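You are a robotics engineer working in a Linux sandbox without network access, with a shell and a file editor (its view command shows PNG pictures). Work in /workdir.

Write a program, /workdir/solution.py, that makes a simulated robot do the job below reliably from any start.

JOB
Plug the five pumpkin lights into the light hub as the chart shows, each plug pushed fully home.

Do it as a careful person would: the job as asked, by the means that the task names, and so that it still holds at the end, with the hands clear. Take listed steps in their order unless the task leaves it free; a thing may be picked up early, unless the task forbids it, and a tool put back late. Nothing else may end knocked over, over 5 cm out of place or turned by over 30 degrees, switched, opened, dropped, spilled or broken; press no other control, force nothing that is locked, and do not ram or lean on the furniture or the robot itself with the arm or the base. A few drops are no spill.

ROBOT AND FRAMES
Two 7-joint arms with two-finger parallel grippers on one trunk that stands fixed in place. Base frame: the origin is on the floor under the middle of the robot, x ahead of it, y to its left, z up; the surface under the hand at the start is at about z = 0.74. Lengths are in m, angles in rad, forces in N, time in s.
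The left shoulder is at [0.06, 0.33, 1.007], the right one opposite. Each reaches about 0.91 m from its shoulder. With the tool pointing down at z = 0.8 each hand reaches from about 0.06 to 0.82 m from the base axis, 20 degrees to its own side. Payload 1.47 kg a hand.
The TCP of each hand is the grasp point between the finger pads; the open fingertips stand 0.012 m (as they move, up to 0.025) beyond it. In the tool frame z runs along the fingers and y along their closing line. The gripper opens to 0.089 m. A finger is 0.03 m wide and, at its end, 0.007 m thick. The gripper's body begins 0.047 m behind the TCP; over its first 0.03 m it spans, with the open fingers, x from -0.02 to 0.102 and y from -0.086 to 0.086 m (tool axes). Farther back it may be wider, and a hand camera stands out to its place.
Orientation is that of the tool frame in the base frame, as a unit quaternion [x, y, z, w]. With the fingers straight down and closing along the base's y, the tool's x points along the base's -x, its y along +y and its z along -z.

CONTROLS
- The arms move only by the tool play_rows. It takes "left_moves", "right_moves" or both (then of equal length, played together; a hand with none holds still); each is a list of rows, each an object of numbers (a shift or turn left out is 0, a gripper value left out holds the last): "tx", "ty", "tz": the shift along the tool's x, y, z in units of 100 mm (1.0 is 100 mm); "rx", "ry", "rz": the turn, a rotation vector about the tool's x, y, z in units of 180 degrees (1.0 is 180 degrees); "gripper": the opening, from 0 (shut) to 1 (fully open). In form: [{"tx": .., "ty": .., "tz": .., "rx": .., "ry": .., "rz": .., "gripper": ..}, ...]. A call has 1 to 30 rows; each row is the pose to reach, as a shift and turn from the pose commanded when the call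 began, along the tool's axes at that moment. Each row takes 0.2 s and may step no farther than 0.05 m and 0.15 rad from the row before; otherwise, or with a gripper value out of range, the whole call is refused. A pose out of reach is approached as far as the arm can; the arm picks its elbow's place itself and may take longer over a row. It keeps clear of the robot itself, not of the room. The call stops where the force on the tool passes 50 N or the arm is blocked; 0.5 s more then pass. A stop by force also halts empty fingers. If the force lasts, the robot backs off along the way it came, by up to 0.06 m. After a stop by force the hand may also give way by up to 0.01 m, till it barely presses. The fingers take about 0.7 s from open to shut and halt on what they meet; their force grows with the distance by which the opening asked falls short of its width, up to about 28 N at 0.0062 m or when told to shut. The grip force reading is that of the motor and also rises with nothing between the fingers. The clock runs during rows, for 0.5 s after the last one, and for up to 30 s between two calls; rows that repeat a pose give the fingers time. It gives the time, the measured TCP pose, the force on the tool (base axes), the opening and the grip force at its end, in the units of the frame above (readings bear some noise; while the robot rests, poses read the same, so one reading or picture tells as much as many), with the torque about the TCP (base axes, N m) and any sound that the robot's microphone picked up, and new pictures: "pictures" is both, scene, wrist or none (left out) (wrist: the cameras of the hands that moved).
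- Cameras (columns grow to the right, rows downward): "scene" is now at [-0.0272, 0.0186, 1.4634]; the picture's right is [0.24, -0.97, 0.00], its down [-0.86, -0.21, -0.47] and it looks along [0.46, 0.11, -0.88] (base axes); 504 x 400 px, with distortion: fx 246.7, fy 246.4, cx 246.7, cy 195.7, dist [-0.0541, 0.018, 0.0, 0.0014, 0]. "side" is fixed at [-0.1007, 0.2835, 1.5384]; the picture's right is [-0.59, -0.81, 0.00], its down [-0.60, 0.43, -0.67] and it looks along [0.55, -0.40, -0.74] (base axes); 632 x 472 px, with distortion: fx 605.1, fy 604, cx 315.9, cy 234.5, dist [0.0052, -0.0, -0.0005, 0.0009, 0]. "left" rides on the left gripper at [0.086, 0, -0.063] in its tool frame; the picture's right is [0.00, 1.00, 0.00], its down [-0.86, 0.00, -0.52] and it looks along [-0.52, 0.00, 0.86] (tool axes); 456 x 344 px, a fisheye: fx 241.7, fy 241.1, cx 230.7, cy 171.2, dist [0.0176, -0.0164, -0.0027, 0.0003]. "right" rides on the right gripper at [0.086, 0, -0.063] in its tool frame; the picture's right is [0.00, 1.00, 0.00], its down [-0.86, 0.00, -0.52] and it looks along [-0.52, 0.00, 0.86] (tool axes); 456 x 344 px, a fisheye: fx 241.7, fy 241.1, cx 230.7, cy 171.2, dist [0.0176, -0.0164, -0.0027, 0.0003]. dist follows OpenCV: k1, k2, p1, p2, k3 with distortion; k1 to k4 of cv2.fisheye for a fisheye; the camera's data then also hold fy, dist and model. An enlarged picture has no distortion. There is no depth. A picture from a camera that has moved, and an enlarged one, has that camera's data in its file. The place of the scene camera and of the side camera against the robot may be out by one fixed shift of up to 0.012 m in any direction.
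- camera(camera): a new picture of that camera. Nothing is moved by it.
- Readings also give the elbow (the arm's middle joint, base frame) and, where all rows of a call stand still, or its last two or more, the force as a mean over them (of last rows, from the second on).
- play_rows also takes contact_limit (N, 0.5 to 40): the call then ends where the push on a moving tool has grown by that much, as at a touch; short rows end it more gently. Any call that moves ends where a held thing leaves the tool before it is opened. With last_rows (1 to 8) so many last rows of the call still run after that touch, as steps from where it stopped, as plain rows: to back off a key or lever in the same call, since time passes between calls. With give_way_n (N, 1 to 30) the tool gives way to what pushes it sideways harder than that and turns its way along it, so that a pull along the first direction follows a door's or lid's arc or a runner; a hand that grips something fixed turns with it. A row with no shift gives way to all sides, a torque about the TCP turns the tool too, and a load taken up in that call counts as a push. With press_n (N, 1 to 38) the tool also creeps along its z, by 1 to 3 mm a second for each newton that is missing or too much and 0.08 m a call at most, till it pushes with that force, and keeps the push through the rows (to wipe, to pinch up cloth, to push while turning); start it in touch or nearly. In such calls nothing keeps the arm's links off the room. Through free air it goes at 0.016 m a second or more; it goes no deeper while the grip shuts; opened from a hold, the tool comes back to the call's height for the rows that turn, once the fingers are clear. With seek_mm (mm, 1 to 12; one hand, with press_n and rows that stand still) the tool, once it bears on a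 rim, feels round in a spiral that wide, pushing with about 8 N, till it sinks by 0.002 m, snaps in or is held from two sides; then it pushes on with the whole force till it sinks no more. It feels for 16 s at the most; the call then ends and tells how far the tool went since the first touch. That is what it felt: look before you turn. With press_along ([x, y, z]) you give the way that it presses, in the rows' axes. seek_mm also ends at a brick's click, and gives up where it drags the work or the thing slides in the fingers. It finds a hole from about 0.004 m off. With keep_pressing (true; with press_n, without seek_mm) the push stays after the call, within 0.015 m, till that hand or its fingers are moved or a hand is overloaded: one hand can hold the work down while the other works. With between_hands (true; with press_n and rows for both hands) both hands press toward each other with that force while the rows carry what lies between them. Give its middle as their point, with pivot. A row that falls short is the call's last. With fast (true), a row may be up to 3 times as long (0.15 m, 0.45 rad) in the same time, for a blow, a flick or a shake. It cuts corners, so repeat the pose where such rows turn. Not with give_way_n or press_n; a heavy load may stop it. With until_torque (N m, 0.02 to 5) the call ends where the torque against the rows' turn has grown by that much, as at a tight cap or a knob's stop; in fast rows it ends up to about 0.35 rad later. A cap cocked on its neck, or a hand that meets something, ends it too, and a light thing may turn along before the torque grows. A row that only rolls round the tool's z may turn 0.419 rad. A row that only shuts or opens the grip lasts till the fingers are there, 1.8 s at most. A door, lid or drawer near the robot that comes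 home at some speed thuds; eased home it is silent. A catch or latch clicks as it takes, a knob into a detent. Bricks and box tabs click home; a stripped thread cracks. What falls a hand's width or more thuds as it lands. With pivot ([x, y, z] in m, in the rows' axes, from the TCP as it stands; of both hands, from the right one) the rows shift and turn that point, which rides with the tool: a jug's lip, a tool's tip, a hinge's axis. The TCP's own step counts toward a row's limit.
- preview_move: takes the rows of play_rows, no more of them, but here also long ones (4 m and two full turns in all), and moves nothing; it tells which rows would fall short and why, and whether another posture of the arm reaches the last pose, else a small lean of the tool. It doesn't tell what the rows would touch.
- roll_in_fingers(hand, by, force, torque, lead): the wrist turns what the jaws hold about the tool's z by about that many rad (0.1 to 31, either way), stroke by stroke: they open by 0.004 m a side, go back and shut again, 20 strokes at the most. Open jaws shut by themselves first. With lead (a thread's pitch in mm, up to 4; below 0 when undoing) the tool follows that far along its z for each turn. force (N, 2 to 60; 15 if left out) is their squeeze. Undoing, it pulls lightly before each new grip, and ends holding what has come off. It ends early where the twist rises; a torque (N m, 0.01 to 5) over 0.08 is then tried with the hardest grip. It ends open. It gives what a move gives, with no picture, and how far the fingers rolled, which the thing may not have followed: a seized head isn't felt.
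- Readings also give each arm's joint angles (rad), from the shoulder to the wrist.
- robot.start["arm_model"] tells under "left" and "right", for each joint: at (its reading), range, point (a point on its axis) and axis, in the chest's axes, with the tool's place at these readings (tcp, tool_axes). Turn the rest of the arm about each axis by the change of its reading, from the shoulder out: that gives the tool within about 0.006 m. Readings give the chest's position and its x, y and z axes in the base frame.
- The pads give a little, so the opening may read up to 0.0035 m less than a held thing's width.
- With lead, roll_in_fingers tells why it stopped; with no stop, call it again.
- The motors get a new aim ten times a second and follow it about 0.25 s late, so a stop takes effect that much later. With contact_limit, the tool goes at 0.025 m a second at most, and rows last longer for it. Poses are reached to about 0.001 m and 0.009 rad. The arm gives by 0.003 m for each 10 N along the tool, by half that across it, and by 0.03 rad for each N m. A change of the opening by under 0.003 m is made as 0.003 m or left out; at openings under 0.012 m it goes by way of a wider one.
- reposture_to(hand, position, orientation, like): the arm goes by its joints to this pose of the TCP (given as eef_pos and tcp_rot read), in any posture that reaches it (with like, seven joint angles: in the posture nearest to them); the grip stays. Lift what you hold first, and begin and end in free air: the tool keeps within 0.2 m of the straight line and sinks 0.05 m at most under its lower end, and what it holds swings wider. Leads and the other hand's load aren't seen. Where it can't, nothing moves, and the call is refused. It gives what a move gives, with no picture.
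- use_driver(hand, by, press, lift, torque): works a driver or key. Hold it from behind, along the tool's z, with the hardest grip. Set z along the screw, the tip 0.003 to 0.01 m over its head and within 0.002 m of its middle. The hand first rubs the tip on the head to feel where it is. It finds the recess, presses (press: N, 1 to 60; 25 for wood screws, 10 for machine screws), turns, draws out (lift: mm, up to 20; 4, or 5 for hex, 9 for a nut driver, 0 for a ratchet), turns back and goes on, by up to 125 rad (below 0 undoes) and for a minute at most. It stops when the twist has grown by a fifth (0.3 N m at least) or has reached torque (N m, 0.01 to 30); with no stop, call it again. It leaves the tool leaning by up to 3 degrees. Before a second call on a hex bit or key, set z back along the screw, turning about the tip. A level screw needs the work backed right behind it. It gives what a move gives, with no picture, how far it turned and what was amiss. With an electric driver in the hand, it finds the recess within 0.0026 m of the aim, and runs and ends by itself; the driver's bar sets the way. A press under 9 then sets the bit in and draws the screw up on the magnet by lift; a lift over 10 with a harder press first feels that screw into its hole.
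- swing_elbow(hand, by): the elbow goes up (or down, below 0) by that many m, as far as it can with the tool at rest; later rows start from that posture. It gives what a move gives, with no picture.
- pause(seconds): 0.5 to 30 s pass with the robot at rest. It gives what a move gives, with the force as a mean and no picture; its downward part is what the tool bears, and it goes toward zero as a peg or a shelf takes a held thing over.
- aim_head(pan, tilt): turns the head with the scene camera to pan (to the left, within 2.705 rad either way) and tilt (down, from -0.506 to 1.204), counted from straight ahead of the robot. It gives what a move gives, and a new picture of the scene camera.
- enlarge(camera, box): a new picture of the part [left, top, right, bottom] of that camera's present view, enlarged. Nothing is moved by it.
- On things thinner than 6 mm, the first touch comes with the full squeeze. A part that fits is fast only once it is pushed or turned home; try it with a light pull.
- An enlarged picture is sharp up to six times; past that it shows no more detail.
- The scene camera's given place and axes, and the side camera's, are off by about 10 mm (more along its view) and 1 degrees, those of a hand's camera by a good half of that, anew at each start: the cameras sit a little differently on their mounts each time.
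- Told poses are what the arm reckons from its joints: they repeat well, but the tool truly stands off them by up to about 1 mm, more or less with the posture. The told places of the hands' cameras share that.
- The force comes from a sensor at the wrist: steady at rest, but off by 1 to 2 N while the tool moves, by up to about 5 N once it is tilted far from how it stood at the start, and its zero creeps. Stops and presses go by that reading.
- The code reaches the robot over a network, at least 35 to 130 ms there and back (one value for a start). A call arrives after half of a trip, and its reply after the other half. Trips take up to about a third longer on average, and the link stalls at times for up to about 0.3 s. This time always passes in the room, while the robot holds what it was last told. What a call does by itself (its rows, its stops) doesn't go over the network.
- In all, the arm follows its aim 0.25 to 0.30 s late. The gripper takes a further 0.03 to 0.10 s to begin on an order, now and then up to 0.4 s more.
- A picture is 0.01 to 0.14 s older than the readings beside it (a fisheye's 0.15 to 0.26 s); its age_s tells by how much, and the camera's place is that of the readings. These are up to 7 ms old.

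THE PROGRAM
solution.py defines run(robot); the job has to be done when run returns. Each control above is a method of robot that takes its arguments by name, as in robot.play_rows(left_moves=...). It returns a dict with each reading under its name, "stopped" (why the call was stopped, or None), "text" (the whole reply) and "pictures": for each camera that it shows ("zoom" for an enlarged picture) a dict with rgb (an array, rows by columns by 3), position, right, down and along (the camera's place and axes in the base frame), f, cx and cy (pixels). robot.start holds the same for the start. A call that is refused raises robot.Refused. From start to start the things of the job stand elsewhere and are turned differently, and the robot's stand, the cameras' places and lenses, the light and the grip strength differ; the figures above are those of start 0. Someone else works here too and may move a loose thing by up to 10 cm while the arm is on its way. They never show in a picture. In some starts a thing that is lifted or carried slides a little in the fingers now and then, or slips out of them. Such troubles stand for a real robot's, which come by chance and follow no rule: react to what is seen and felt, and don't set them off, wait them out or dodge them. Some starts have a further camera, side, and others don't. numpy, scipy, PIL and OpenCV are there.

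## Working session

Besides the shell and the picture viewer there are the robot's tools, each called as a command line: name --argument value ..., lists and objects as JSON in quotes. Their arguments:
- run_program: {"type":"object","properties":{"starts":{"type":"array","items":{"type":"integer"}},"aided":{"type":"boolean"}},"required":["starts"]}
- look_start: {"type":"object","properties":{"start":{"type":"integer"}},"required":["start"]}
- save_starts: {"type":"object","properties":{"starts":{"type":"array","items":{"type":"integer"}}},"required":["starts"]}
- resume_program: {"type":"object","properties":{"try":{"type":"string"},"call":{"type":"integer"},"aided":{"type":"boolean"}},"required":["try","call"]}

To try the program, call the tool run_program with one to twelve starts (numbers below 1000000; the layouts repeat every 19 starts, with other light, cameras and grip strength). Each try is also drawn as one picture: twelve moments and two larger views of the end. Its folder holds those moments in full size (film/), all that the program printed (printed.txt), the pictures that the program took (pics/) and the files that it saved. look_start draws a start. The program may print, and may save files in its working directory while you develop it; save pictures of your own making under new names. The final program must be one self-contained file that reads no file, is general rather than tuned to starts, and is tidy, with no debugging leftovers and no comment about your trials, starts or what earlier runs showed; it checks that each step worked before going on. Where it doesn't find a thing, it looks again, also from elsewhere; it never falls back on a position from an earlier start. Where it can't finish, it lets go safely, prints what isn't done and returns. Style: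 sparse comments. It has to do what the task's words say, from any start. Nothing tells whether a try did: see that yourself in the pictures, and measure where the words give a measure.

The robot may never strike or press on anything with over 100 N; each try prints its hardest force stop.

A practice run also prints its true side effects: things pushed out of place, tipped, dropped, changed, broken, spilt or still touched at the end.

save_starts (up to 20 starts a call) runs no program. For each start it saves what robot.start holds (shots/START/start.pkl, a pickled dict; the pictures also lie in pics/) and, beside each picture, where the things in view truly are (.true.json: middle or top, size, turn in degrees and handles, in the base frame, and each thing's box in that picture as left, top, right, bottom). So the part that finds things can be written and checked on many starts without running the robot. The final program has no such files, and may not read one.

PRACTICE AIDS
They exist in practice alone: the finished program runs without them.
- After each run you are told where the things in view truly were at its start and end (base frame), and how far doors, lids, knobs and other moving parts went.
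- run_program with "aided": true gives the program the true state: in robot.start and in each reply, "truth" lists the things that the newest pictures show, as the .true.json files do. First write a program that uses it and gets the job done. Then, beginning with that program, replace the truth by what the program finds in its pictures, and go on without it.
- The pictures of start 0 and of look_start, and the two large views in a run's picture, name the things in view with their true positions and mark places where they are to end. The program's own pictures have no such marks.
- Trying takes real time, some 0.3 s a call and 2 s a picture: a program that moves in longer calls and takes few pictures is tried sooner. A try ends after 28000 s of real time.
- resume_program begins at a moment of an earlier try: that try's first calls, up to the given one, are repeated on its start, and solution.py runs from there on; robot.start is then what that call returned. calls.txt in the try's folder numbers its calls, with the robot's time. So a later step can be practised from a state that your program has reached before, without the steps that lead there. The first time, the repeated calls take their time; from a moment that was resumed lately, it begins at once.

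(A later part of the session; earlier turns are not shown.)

View /workdir/dev/m_side_0.png

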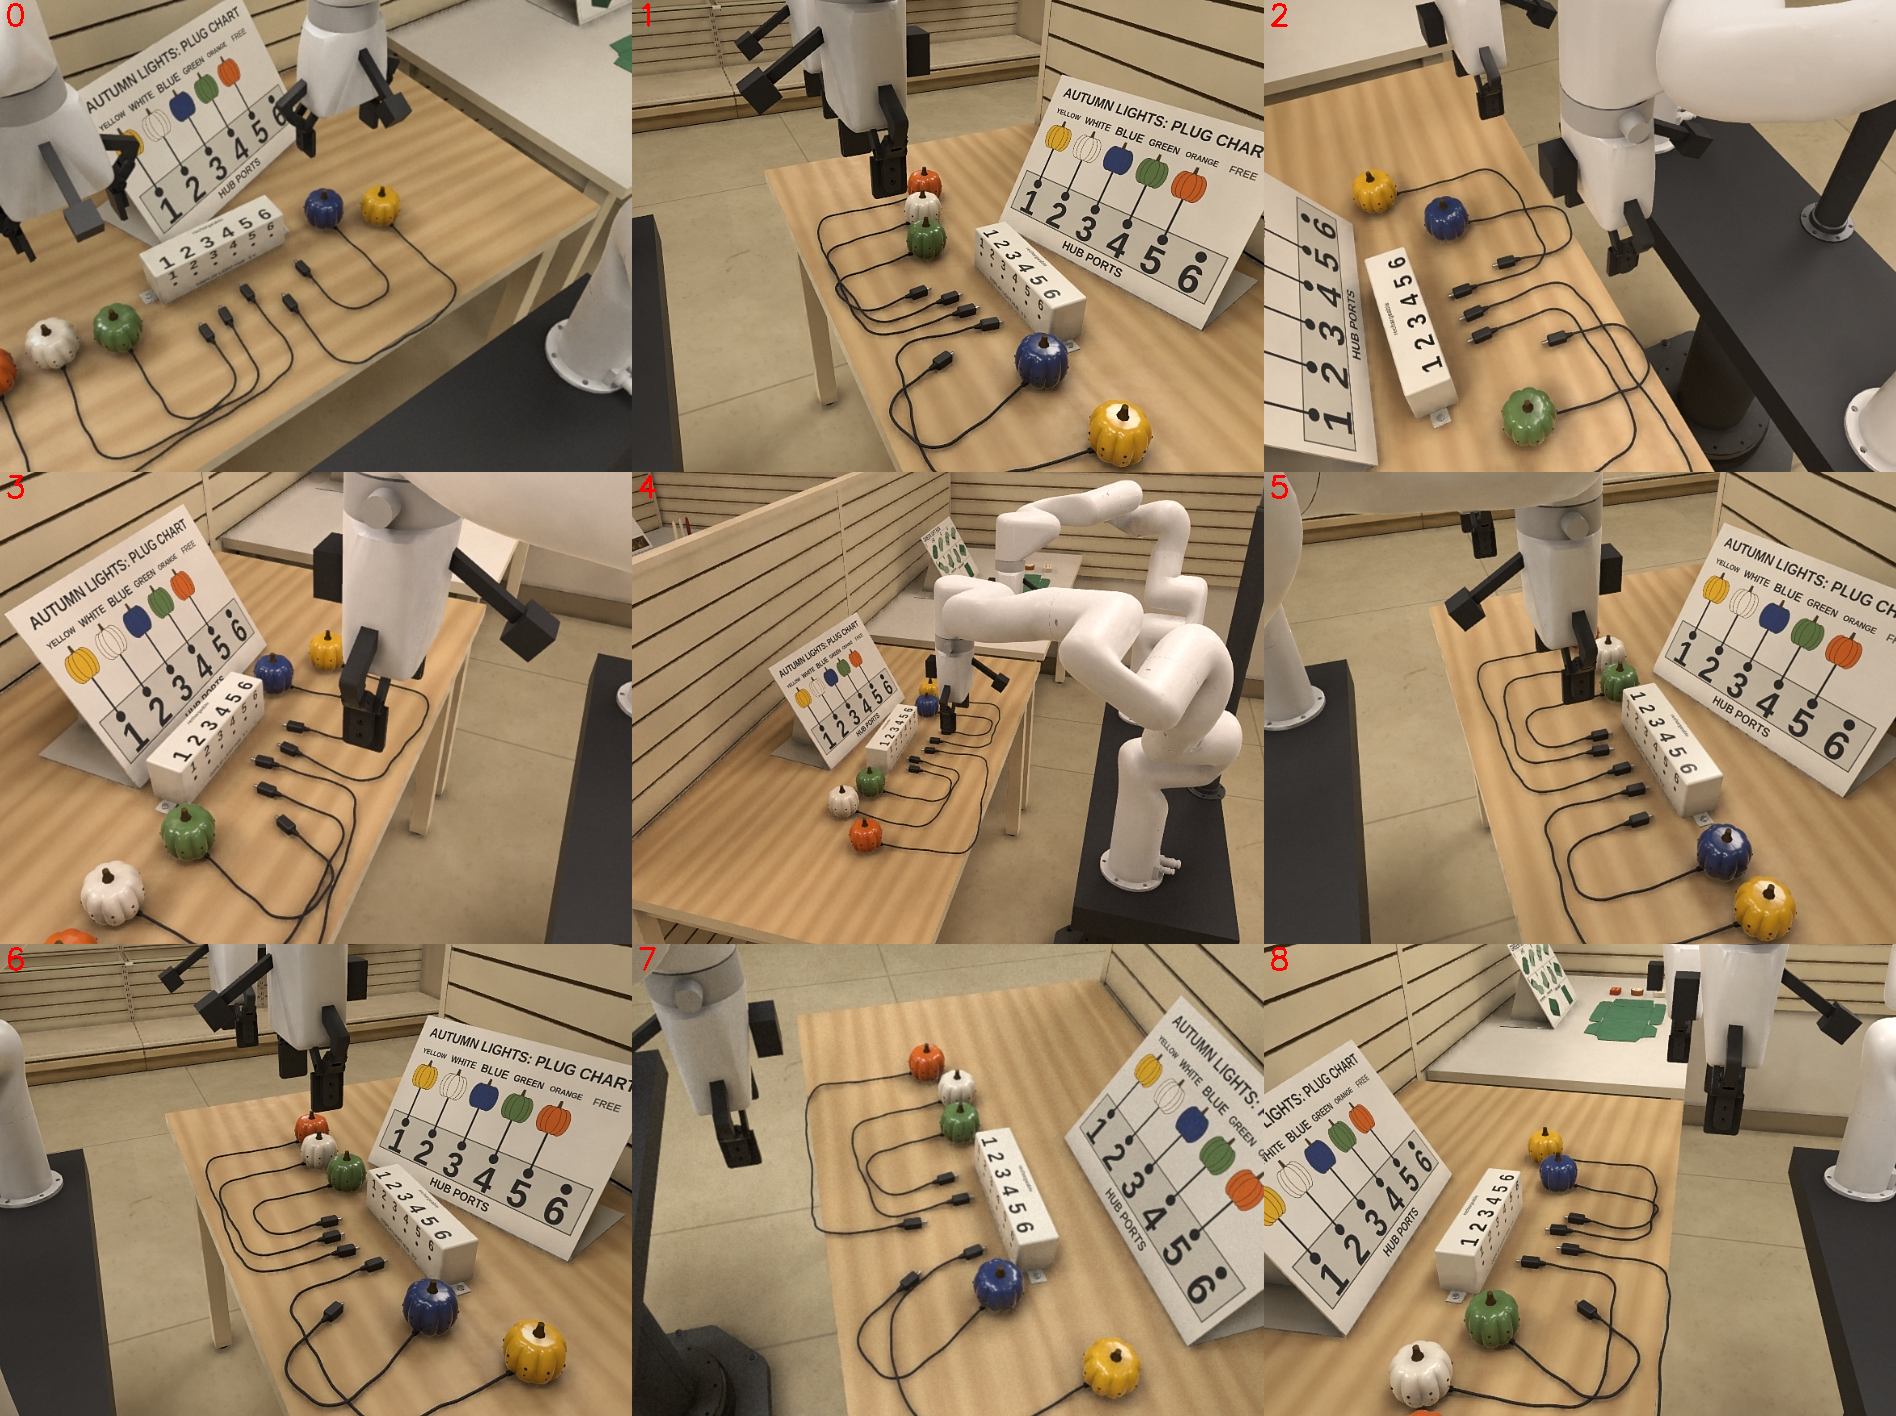

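View /workdir/dev/m_side_9.png

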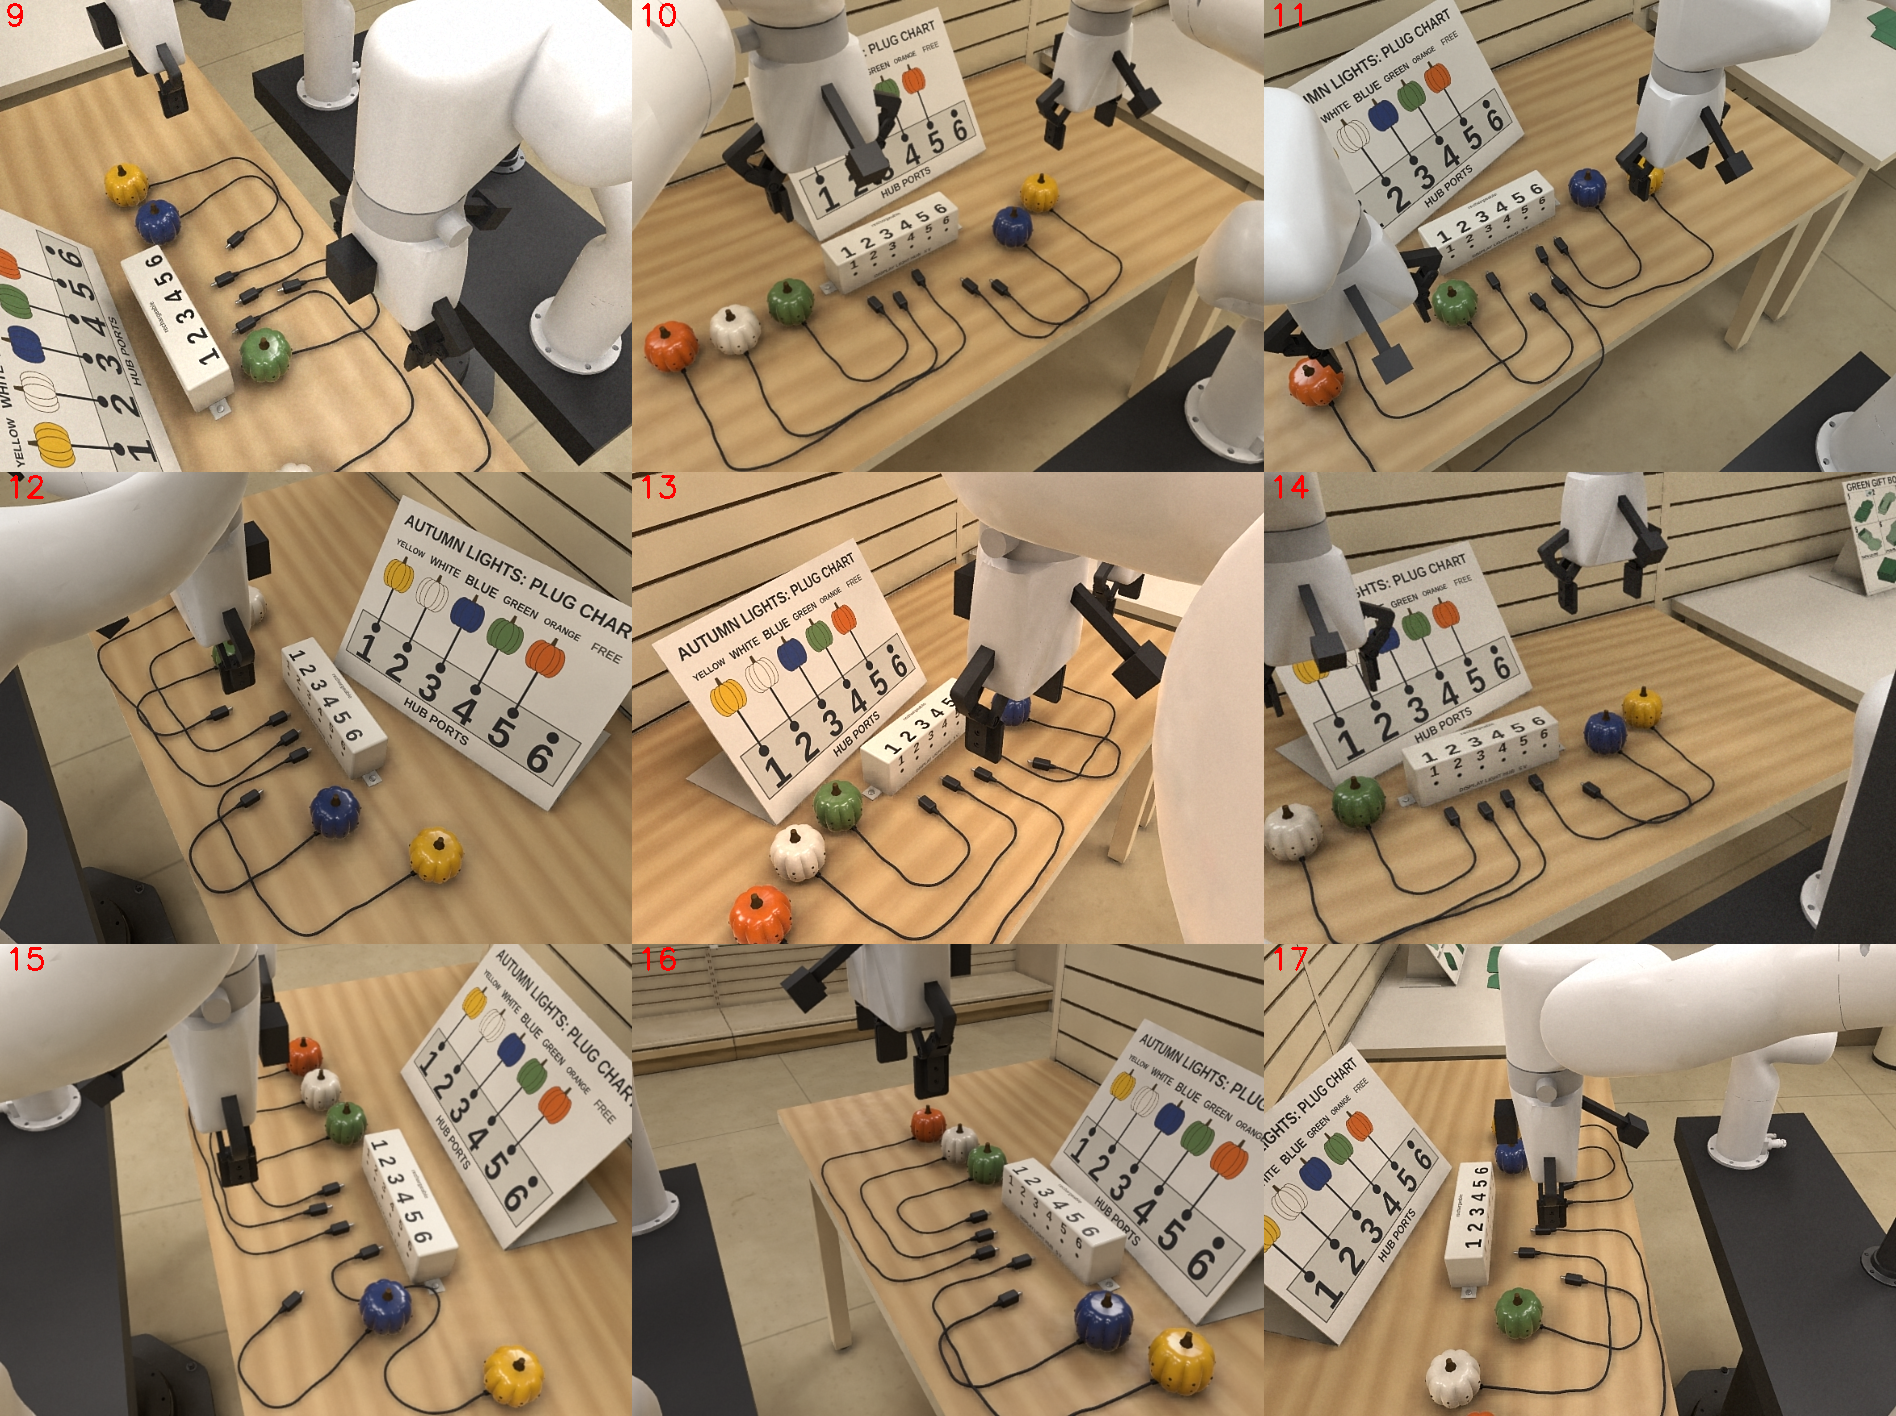

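View /workdir/dev/m_right_0.png

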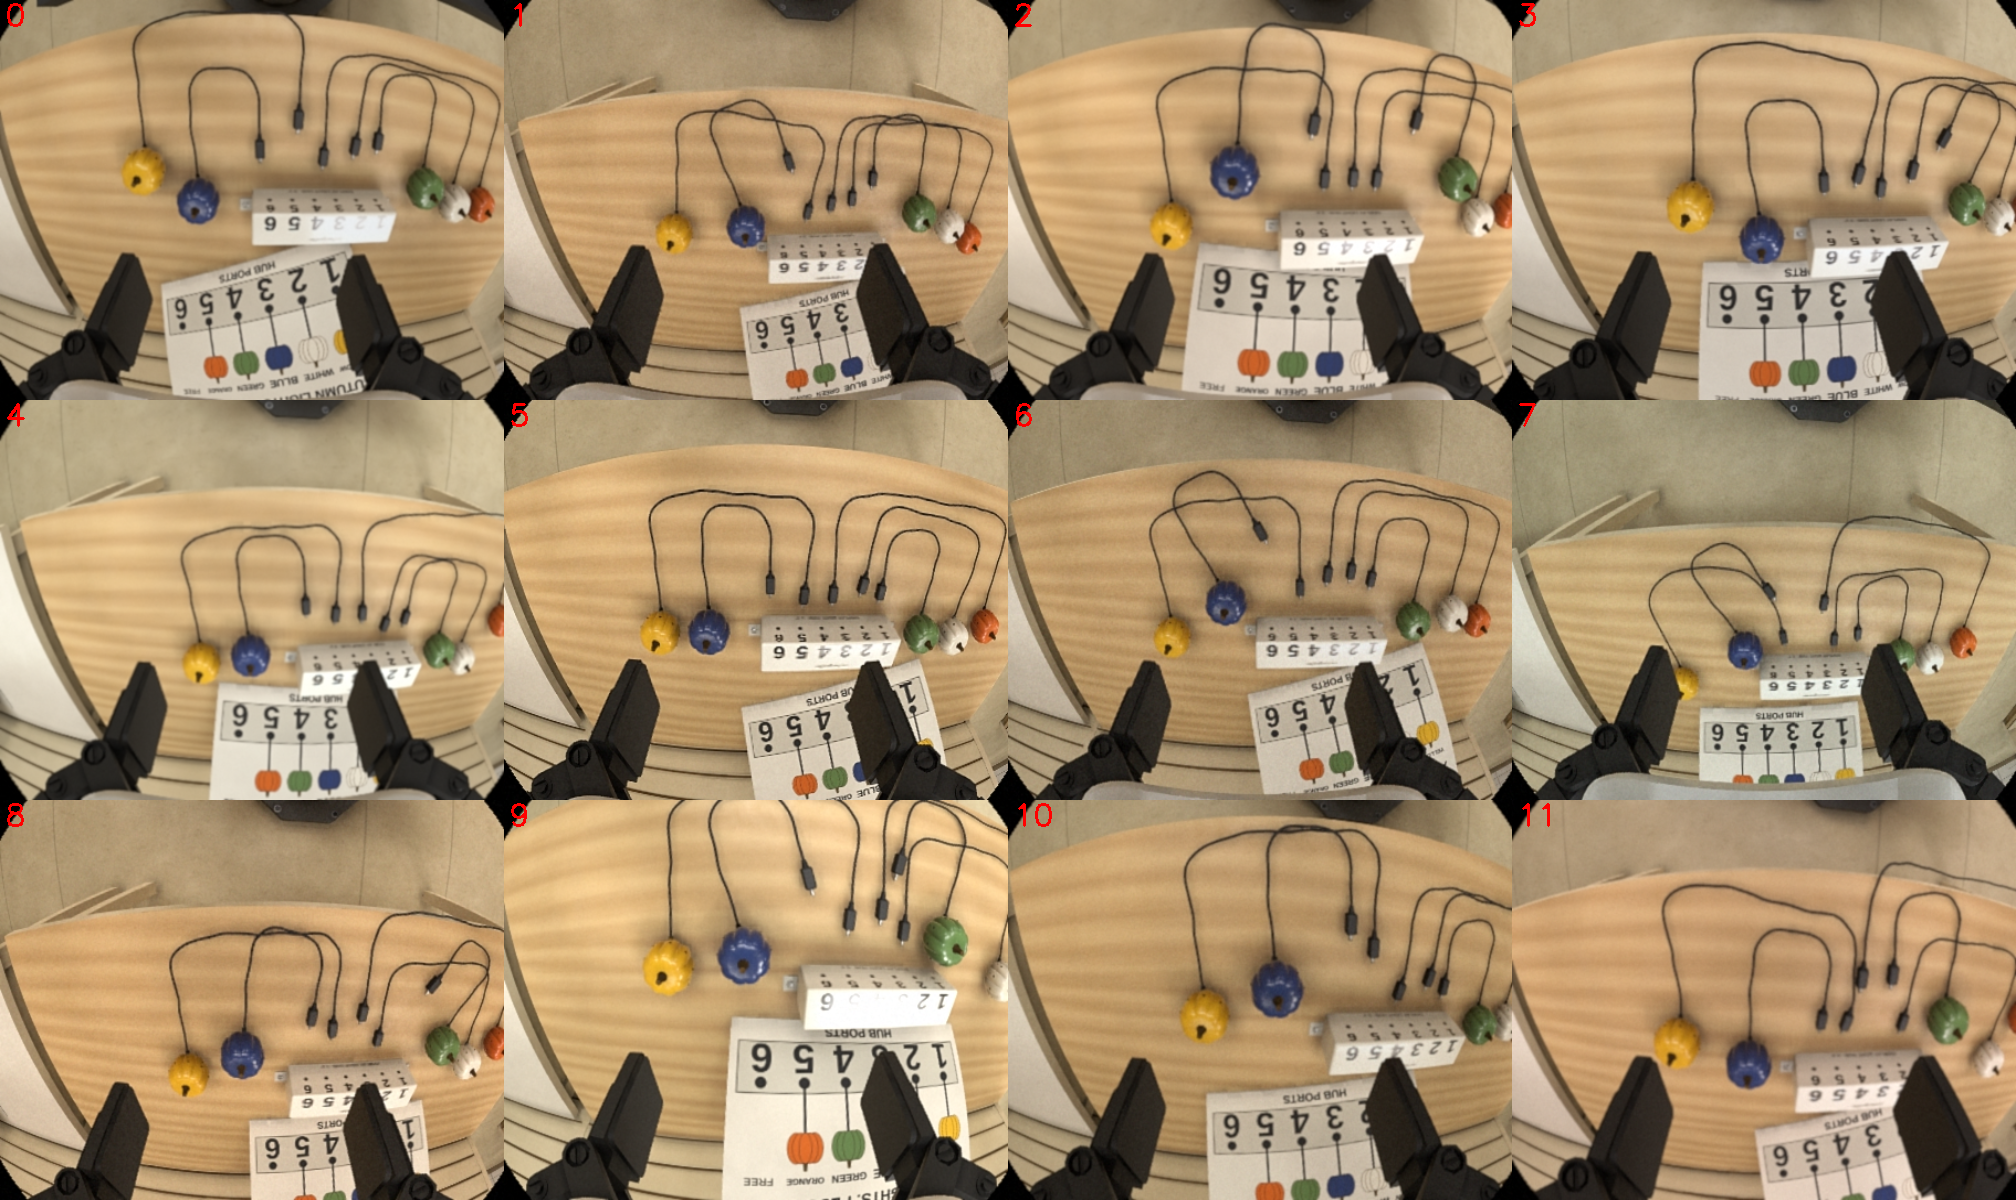

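```bash
cd /workdir; python3 -c "
import pickle,json,numpy as np
for i in range(19):
    s=pickle.load(open(f'shots/{i}/start.pkl','rb'))
    T={}
    for c in ('scene','left','right','side'):
        for t in json.load(open(f'shots/{i}/pics/000_{c}.true.json'))['things']: T[t['name']]=t
    print(i,'L',s['left_eef_pos'],'R',s['right_eef_pos'],'head',s['head pan, tilt'],'chest',s['chest position'],s['pictures']['scene']['position'], s['pictures']['right']['f'],s['pictures']['right']['rgb'].shape, s['arm_model']['left']['point'][0])
    pl=sorted([t for n,t in T.items() if 'plug' in n],key=lambda t:-t['centre'][1])
    print('   plugs',' '.join(f\"{t['name'][:3]}{t['centre']} {t['yaw']:.0f}/{t['tilt']}\" for t in pl))
    pl=sorted([t for n,t in T.items() if 'light' in n],key=lambda t:-t['centre'][1])
    print('   pump',' '.join(f\"{t['name'][:3]}{t['centre'][:2]} {t['yaw']:.0f}\" for t in pl), [n for n in T if 'pumpkin' not in n])
"
```

```text
0 L [0.396, 0.2386, 1.0863] R [0.3812, -0.0894, 1.0695] head [0.243, 1.082] chest [0.0001, -0.0, 1.007] [-0.0272  0.0186  1.4634] 241.7 (344, 456, 3) [0.06, 0.33, 0.0]
   plugs gre[0.425, 0.118, 0.747] -89/90 whi[0.435, 0.078, 0.747] -94/90 ora[0.455, 0.026, 0.747] -90/90 yel[0.398, -0.018, 0.747] -91/90 blu[0.444, -0.076, 0.747] -88/90
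   pump ora[0.532, 0.405] -90 whi[0.528, 0.315] -94 gre[0.497, 0.226] -89 blu[0.523, -0.177] -88 yel[0.469, -0.264] -91 []
1 L [0.4494, 0.1089, 1.0505] R [0.415, -0.2047, 1.091] head [-0.066, 0.89] chest [0.0, 0.0, 1.0071] [-0.009  -0.0061  1.4798] 241.7 (344, 456, 3) [0.06, 0.33, 0.0]
   plugs gre[0.542, 0.002, 0.747] -84/90 whi[0.582, -0.032, 0.747] -86/90 ora[0.592, -0.071, 0.747] -93/90 yel[0.609, -0.114, 0.747] -99/90 blu[0.513, -0.154, 0.748] -71/90
   pump ora[0.682, 0.305] -92 whi[0.64, 0.216] -86 gre[0.605, 0.116] -84 blu[0.626, -0.228] -72 yel[0.643, -0.368] -99 []
2 L [0.3823, 0.0838, 1.0598] R [0.4119, -0.2119, 1.0377] head [-0.065, 0.97] chest [0.0, 0.0002, 1.0069] [-0.0153 -0.0056  1.4726] 241.7 (344, 456, 3) [0.06, 0.33, 0.0]
   plugs gre[0.407, 0.017, 0.748] -96/90 whi[0.504, -0.034, 0.747] -88/90 ora[0.503, -0.074, 0.747] -87/90 yel[0.506, -0.12, 0.747] -90/90 plu[0.753, -0.132, 0.873] -97/0 blu[0.425, -0.144, 0.748] -97/88
   pump ora[0.554, 0.309] -87 whi[0.568, 0.212] -88 gre[0.49, 0.117] -94 blu[0.487, -0.254] -97 yel[0.58, -0.365] -90 ['plug chart']
3 L [0.3608, 0.2912, 1.1067] R [0.4947, -0.102, 1.0347] head [0.141, 0.89] chest [0.0002, 0.0001, 1.0068] [-0.0098  0.0131  1.4798] 241.7 (344, 456, 3) [0.06, 0.33, 0.0]
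   plugs gre[0.52, 0.172, 0.748] -112/90 whi[0.575, 0.125, 0.747] -91/90 ora[0.606, 0.074, 0.747] -84/90 yel[0.584, 0.033, 0.747] -97/90 plu[0.851, -0.011, 0.873] -89/0 blu[0.599, -0.02, 0.747] -82/90
   pump gre[0.624, 0.251] -108 blu[0.687, -0.113] -82 yel[0.628, -0.22] -97 ['plug chart']
4 L [0.445, 0.2946, 1.035] R [0.4325, -0.1648, 1.0533] head [0.19, 0.737] chest [0.0, -0.0001, 1.0071] [-4.0000e-04  1.9600e-02  1.4948e+00] 241.7 (344, 456, 3) [0.06, 0.33, 0.0]
   plugs gre[0.606, 0.118, 0.747] -90/90 whi[0.619, 0.076, 0.747] -94/90 ora[0.594, 0.023, 0.747] -82/90 yel[0.596, -0.027, 0.747] -86/90 blu[0.58, -0.082, 0.747] -83/90
   pump ora[0.615, 0.409] -82 whi[0.712, 0.313] -94 gre[0.68, 0.225] -90 blu[0.666, -0.176] -83 yel[0.685, -0.267] -86 []
5 L [0.4187, 0.1974, 1.0688] R [0.4403, -0.1444, 1.0597] head [0.124, 0.93] chest [-0.0001, -0.0, 1.007] [-0.0127  0.0112  1.4759] 241.7 (344, 456, 3) [0.06, 0.33, 0.0]
   plugs gre[0.565, 0.069, 0.747] -92/90 whi[0.553, 0.033, 0.747] -97/90 ora[0.57, -0.018, 0.747] -88/90 yel[0.573, -0.067, 0.747] -93/90 blu[0.554, -0.123, 0.747] -89/90
   pump ora[0.634, 0.363] -88 whi[0.654, 0.266] -97 gre[0.642, 0.174] -92 blu[0.63, -0.226] -89 yel[0.635, -0.315] -93 []
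6 L [0.4376, 0.1523, 1.0444] R [0.4269, -0.1785, 1.0812] head [0.058, 0.935] chest [-0.0, 0.0001, 1.007] [-0.0124  0.0051  1.4757] 241.7 (344, 456, 3) [0.06, 0.33, 0.0]
   plugs gre[0.534, 0.018, 0.747] -92/90 whi[0.52, -0.023, 0.747] -90/90 ora[0.527, -0.065, 0.747] -92/90 yel[0.553, -0.111, 0.747] -86/90 blu[0.457, -0.18, 0.748] -61/88
   pump ora[0.616, 0.311] -92 whi[0.596, 0.219] -90 gre[0.611, 0.123] -92 blu[0.57, -0.238] -63 yel[0.645, -0.35] -86 []
7 L [0.3837, 0.079, 1.0573] R [0.4069, -0.2205, 1.0923] head [-0.173, 0.89] chest [-0.0, 0.0001, 1.007] [-0.0104 -0.016   1.4796] 241.7 (344, 456, 3) [0.06, 0.33, 0.0]
   plugs gre[0.659, -0.034, 0.747] -81/90 whi[0.672, -0.084, 0.747] -88/90 ora[0.586, -0.115, 0.747] -94/90 yel[0.664, -0.189, 0.747] -79/90 blu[0.561, -0.218, 0.747] -58/90
   pump gre[0.71, 0.073] -89 blu[0.68, -0.266] -58 []
8 L [0.3667, 0.1357, 1.0855] R [0.4171, -0.2005, 1.0326] head [0.017, 0.895] chest [0.0001, 0.0002, 1.0071] [-0.0093  0.0017  1.4792] 241.7 (344, 456, 3) [0.06, 0.33, 0.0]
   plugs gre[0.505, 0.104, 0.748] -124/90 whi[0.608, 0.02, 0.747] -88/90 ora[0.555, -0.023, 0.747] -91/90 yel[0.585, -0.07, 0.747] -86/90 blu[0.562, -0.107, 0.747] -94/90
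   pump gre[0.62, 0.163] -118 blu[0.618, -0.217] -96 yel[0.666, -0.313] -89 []
9 L [0.4041, 0.2949, 1.0596] R [0.44, -0.144, 1.0328] head [0.054, 1.012] chest [-0.0, 0.0, 1.0071] [-0.0189  0.0045  1.469 ] 241.7 (344, 456, 3) [0.06, 0.33, 0.0]
   plugs whi[0.456, 0.066, 0.747] -87/90 gre[0.366, 0.044, 0.747] -101/90 ora[0.429, 0.025, 0.747] -89/90 plu[0.708, 0.015, 0.873] -93/0 yel[0.447, -0.022, 0.747] -91/90 blu[0.396, -0.082, 0.747] -72/90
   pump ora[0.493, 0.406] -88 whi[0.52, 0.312] -87 gre[0.46, 0.134] -101 blu[0.492, -0.165] -76 yel[0.505, -0.271] -94 ['plug chart']
10 L [0.3877, 0.0587, 1.117] R [0.4168, -0.3342, 1.0213] head [-0.164, 0.944] chest [-0.0, -0.0002, 1.0069] [-0.0142 -0.0145  1.4748] 241.7 (344, 456, 3) [0.06, 0.33, 0.0]
   plugs gre[0.514, -0.035, 0.747] -86/90 whi[0.499, -0.072, 0.747] -96/90 ora[0.523, -0.123, 0.747] -96/90 yel[0.457, -0.181, 0.747] -84/90 blu[0.427, -0.219, 0.747] -84/90
   pump whi[0.578, 0.168] -92 gre[0.58, 0.078] -86 blu[0.511, -0.316] -85 yel[0.554, -0.419] -85 []
11 L [0.446, 0.1242, 1.0168] R [0.445, -0.2724, 1.0136] head [-0.209, 0.937] chest [0.0001, 0.0, 1.007] [-0.0145 -0.0186  1.4755] 241.7 (344, 456, 3) [0.06, 0.33, 0.0]
   plugs whi[0.603, -0.067, 0.747] -92/90 gre[0.524, -0.106, 0.747] -85/90 ora[0.531, -0.152, 0.747] -88/90 yel[0.601, -0.164, 0.747] -101/90 blu[0.598, -0.202, 0.747] -93/90
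   pump ora[0.589, 0.23] -88 whi[0.686, 0.173] -92 gre[0.588, 0.008] -85 blu[0.666, -0.31] -93 yel[0.628, -0.418] -101 []
12 L [0.3831, 0.0812, 1.0855] R [0.4008, -0.2319, 1.1023] head [-0.185, 0.99] chest [-0.0, 0.0001, 1.0069] [-0.0182 -0.0157  1.4709] 241.7 (344, 456, 3) [0.06, 0.33, 0.0]
   plugs gre[0.439, -0.029, 0.748] -87/89 whi[0.518, -0.084, 0.747] -86/90 ora[0.518, -0.126, 0.747] -79/90 yel[0.515, -0.163, 0.747] -88/90 blu[0.418, -0.198, 0.748] -80/88
   pump ora[0.516, 0.26] -79 whi[0.574, 0.164] -86 gre[0.506, 0.064] -95 blu[0.51, -0.286] -79 yel[0.598, -0.405] -88 []
13 L [0.3641, 0.1464, 1.0921] R [0.433, -0.2524, 1.0105] head [-0.101, 0.949] chest [-0.0, -0.0001, 1.007] [-0.0139 -0.0089  1.4744] 241.7 (344, 456, 3) [0.06, 0.33, 0.0]
   plugs gre[0.558, 0.029, 0.747] -99/90 whi[0.556, -0.028, 0.747] -90/90 ora[0.527, -0.075, 0.747] -89/90 yel[0.553, -0.127, 0.747] -86/90 blu[0.465, -0.152, 0.748] -73/89
   pump ora[0.592, 0.306] -89 whi[0.63, 0.215] -90 gre[0.648, 0.124] -99 blu[0.574, -0.23] -73 yel[0.645, -0.367] -86 []
14 L [0.4389, 0.1468, 1.0108] R [0.4191, -0.1961, 1.0542] head [-0.026, 0.991] chest [-0.0002, 0.0002, 1.0071] [-0.017  -0.0022  1.4707] 241.7 (344, 456, 3) [0.06, 0.33, 0.0]
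   plugs gre[0.47, 0.018, 0.747] -90/90 whi[0.456, -0.028, 0.747] -90/90 plu[0.762, -0.029, 0.873] -71/0 ora[0.463, -0.067, 0.747] -96/90 yel[0.474, -0.121, 0.747] -93/90 blu[0.413, -0.183, 0.747] -79/90
   pump ora[0.573, 0.303] -95 whi[0.53, 0.215] -90 gre[0.545, 0.124] -90 blu[0.505, -0.27] -78 yel[0.534, -0.369] -93 ['plug chart']
15 L [0.4326, 0.1645, 1.0128] R [0.34, -0.1944, 1.112] head [-0.045, 0.826] chest [0.0001, -0.0001, 1.007] [-0.0044 -0.0044  1.4859] 241.7 (344, 456, 3) [0.06, 0.33, 0.0]
   plugs plu[0.808, 0.042, 0.873] -89/0 gre[0.501, 0.006, 0.747] -82/90 whi[0.471, -0.028, 0.747] -89/90 ora[0.493, -0.071, 0.747] -85/90 yel[0.522, -0.123, 0.747] -82/90 blu[0.393, -0.173, 0.747] -60/90
   pump ora[0.536, 0.313] -85 whi[0.543, 0.216] -89 gre[0.561, 0.122] -82 blu[0.51, -0.225] -60 ['plug chart']
16 L [0.472, 0.2639, 1.0093] R [0.3758, -0.1103, 1.1007] head [-0.005, 0.923] chest [-0.0, 0.0001, 1.0069] [-1.1400e-02 -5.0000e-04  1.4767e+00] 241.7 (344, 456, 3) [0.06, 0.33, 0.0]
   plugs gre[0.556, 0.068, 0.747] -90/90 whi[0.54, 0.021, 0.747] -91/90 ora[0.521, -0.017, 0.747] -91/90 yel[0.559, -0.058, 0.747] -92/90 blu[0.502, -0.115, 0.747] -85/90
   pump ora[0.6, 0.361] -91 whi[0.62, 0.262] -91 gre[0.63, 0.175] -90 blu[0.577, -0.218] -89 []
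17 L [0.456, 0.0788, 1.0175] R [0.3995, -0.233, 1.1] head [-0.136, 0.96] chest [-0.0001, -0.0001, 1.007] [-0.0152 -0.0119  1.4734] 241.7 (344, 456, 3) [0.06, 0.33, 0.0]
   plugs gre[0.426, -0.002, 0.748] -107/89 whi[0.503, -0.065, 0.747] -95/90 ora[0.474, -0.117, 0.747] -92/90 plu[0.808, -0.133, 0.873] -106/0 yel[0.441, -0.184, 0.747] -83/90 blu[0.427, -0.236, 0.747] -70/90
   pump ora[0.556, 0.26] -91 whi[0.597, 0.171] -95 gre[0.512, 0.072] -109 blu[0.532, -0.308] -70 yel[0.545, -0.418] -83 ['plug chart']
18 L [0.414, 0.2073, 1.0328] R [0.4451, -0.1279, 1.0322] head [0.145, 0.991] chest [-0.0, 0.0002, 1.0071] [-0.0178  0.0123  1.4707] 241.7 (344, 456, 3) [0.06, 0.33, 0.0]
   plugs gre[0.412, 0.049, 0.747] -99/90 whi[0.495, 0.034, 0.747] -96/90 ora[0.434, -0.006, 0.747] -96/90 yel[0.515, -0.063, 0.747] -93/90 blu[0.501, -0.124, 0.747] -86/90 plu[0.834, -0.127, 0.873] -90/0
   pump ora[0.549, 0.363] -96 whi[0.594, 0.268] -96 gre[0.503, 0.143] -99 blu[0.582, -0.222] -86 yel[0.577, -0.312] -93 ['plug chart']
```

View /workdir/dev/m_scene_0.png

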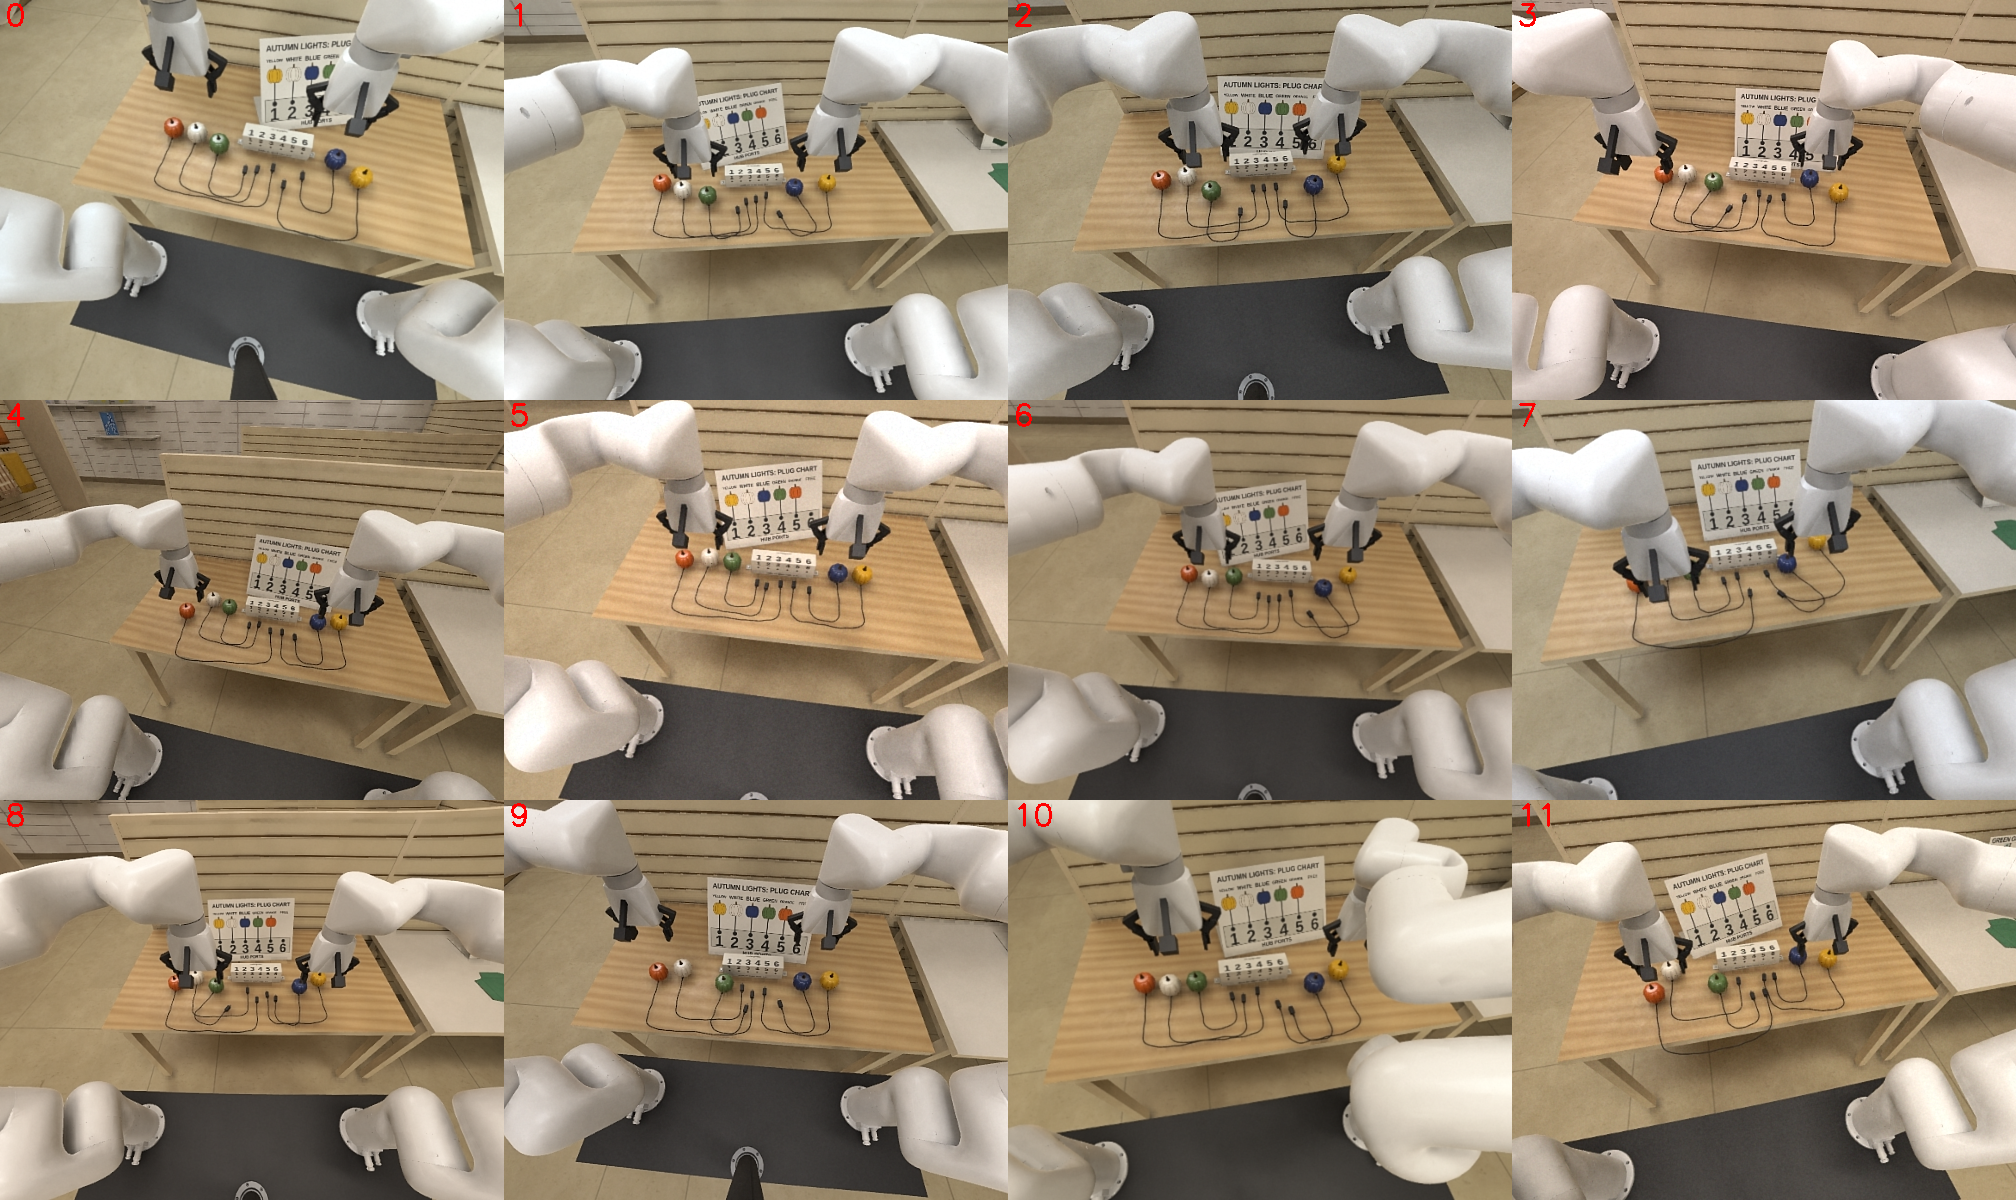

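```bash
cd /workdir; cat shots/2/pics/000_s*.true.json | python3 -c "
import sys,re
print(re.findall(r'\{\"name\": \"plug chart[^}]*\}',sys.stdin.read()))"
cat > dev/base.py <<'EOF'
import pickle
import numpy as np, cv2
from scipy.spatial.transform import Rotation as Rot

DOWN = np.diag([-1.0, 1.0, -1.0])
def down(yaw=0.0, pitch=0.0):
    return Rot.from_euler('z', yaw).as_matrix() @ Rot.from_euler('y', pitch).as_matrix() @ DOWN

class Bot:
    def __init__(s, robot):
        s.r = robot; s.last = robot.start; s.n = 0
    def pose(s, h):
        return np.array(s.last[h+'_eef_pos']), Rot.from_quat(s.last[h+'_tcp_rot']).as_matrix()
    def rows(s, h, p, R, grip=None, step=0.04, turn=0.12, n=None):
        p0, R0 = s.pose(h)
        d = R0.T @ (np.array(p) - p0); w = Rot.from_matrix(R0.T @ R).as_rotvec()
        n = n or int(max(1, np.ceil(np.linalg.norm(d)/step), np.ceil(np.linalg.norm(w)/turn)))
        out = []
        for i in range(1, n+1):
            t = d*i/n*10; r = w*i/n/np.pi
            row = dict(tx=t[0], ty=t[1], tz=t[2], rx=r[0], ry=r[1], rz=r[2])
            if grip is not None: row['gripper'] = grip/0.089
            out.append({k: float(v) for k, v in row.items()})
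        return out
    def move(s, h, p, R=None, grip=None, step=0.04, hold=1, **kw):
        if R is None: R = s.pose(h)[1]
        rows = s.rows(h, p, R, grip, step)
        rows += [rows[-1]]*hold
        s.last = s.r.play_rows(**{h+'_moves': rows}, **kw)
        print('move', h, np.round(p,4), '->', s.last[h+'_eef_pos'], s.last[h+'_tcp_rot'], 'F', s.last[h+'_ft_force'], 'w', s.last[h+'_width'], s.last[h+'_grip_force'], 't', s.last['time_s'], s.last['stopped'])
        return s.last
    def save(s, name, rep):
        pickle.dump(rep, open(name+'.pkl', 'wb'))
        return rep
EOF
cat dev/base.py > solution.py; cat >> solution.py <<'EOF'

def run(robot):
    b = Bot(robot)
    print(robot.start.get('truth'))
    b.move('left', [0.36, 0.33, 1.05], down())
    r = b.move('right', [0.46, 0.026, 0.95], down(), pictures='both'); b.save('a', r)
    print(r['text'])
    r = b.move('right', [0.46, 0.026, 0.83], down(), pictures='wrist'); b.save('b', r)
    r = robot.enlarge(camera='right', box=[170, 120, 290, 210]); b.save('c', r)
    print(r['text']); print({k: (v.shape if k == 'rgb' else v) for k, v in r['pictures']['zoom'].items()})
    r = robot.enlarge(camera='right', box=[130, 180, 330, 330]); b.save('d', r)
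    r = b.move('right', [0.47, 0.026, 0.80], down(0, -0.6), pictures='wrist'); b.save('e', r)
    r = robot.enlarge(camera='right', box=[170, 120, 290, 210]); b.save('f', r)
    r = b.move('right', [0.46, 0.026, 0.85], down(0, 0), grip=0.012, hold=5, pictures='both'); b.save('g', r)
    r = robot.enlarge(camera='side', box=[140, 190, 300, 320]); b.save('h', r)
    r = robot.enlarge(camera='scene', box=[220, 110, 330, 200]); b.save('i', r)
EOF
```

```text
['{"name": "plug chart", "centre": [0.753, -0.132, 0.873], "size": [0.42, 0.193, 0.265], "yaw": -97.0, "tilt": 0, "foot_top_z": [0.74, 1.005], "box": [209, 76, 317, 160]}', '{"name": "plug chart", "centre": [0.753, -0.132, 0.873], "size": [0.42, 0.193, 0.265], "yaw": -97.0, "tilt": 0, "foot_top_z": [0.74, 1.005], "box": [-4, 170, 114, 473]}']
```

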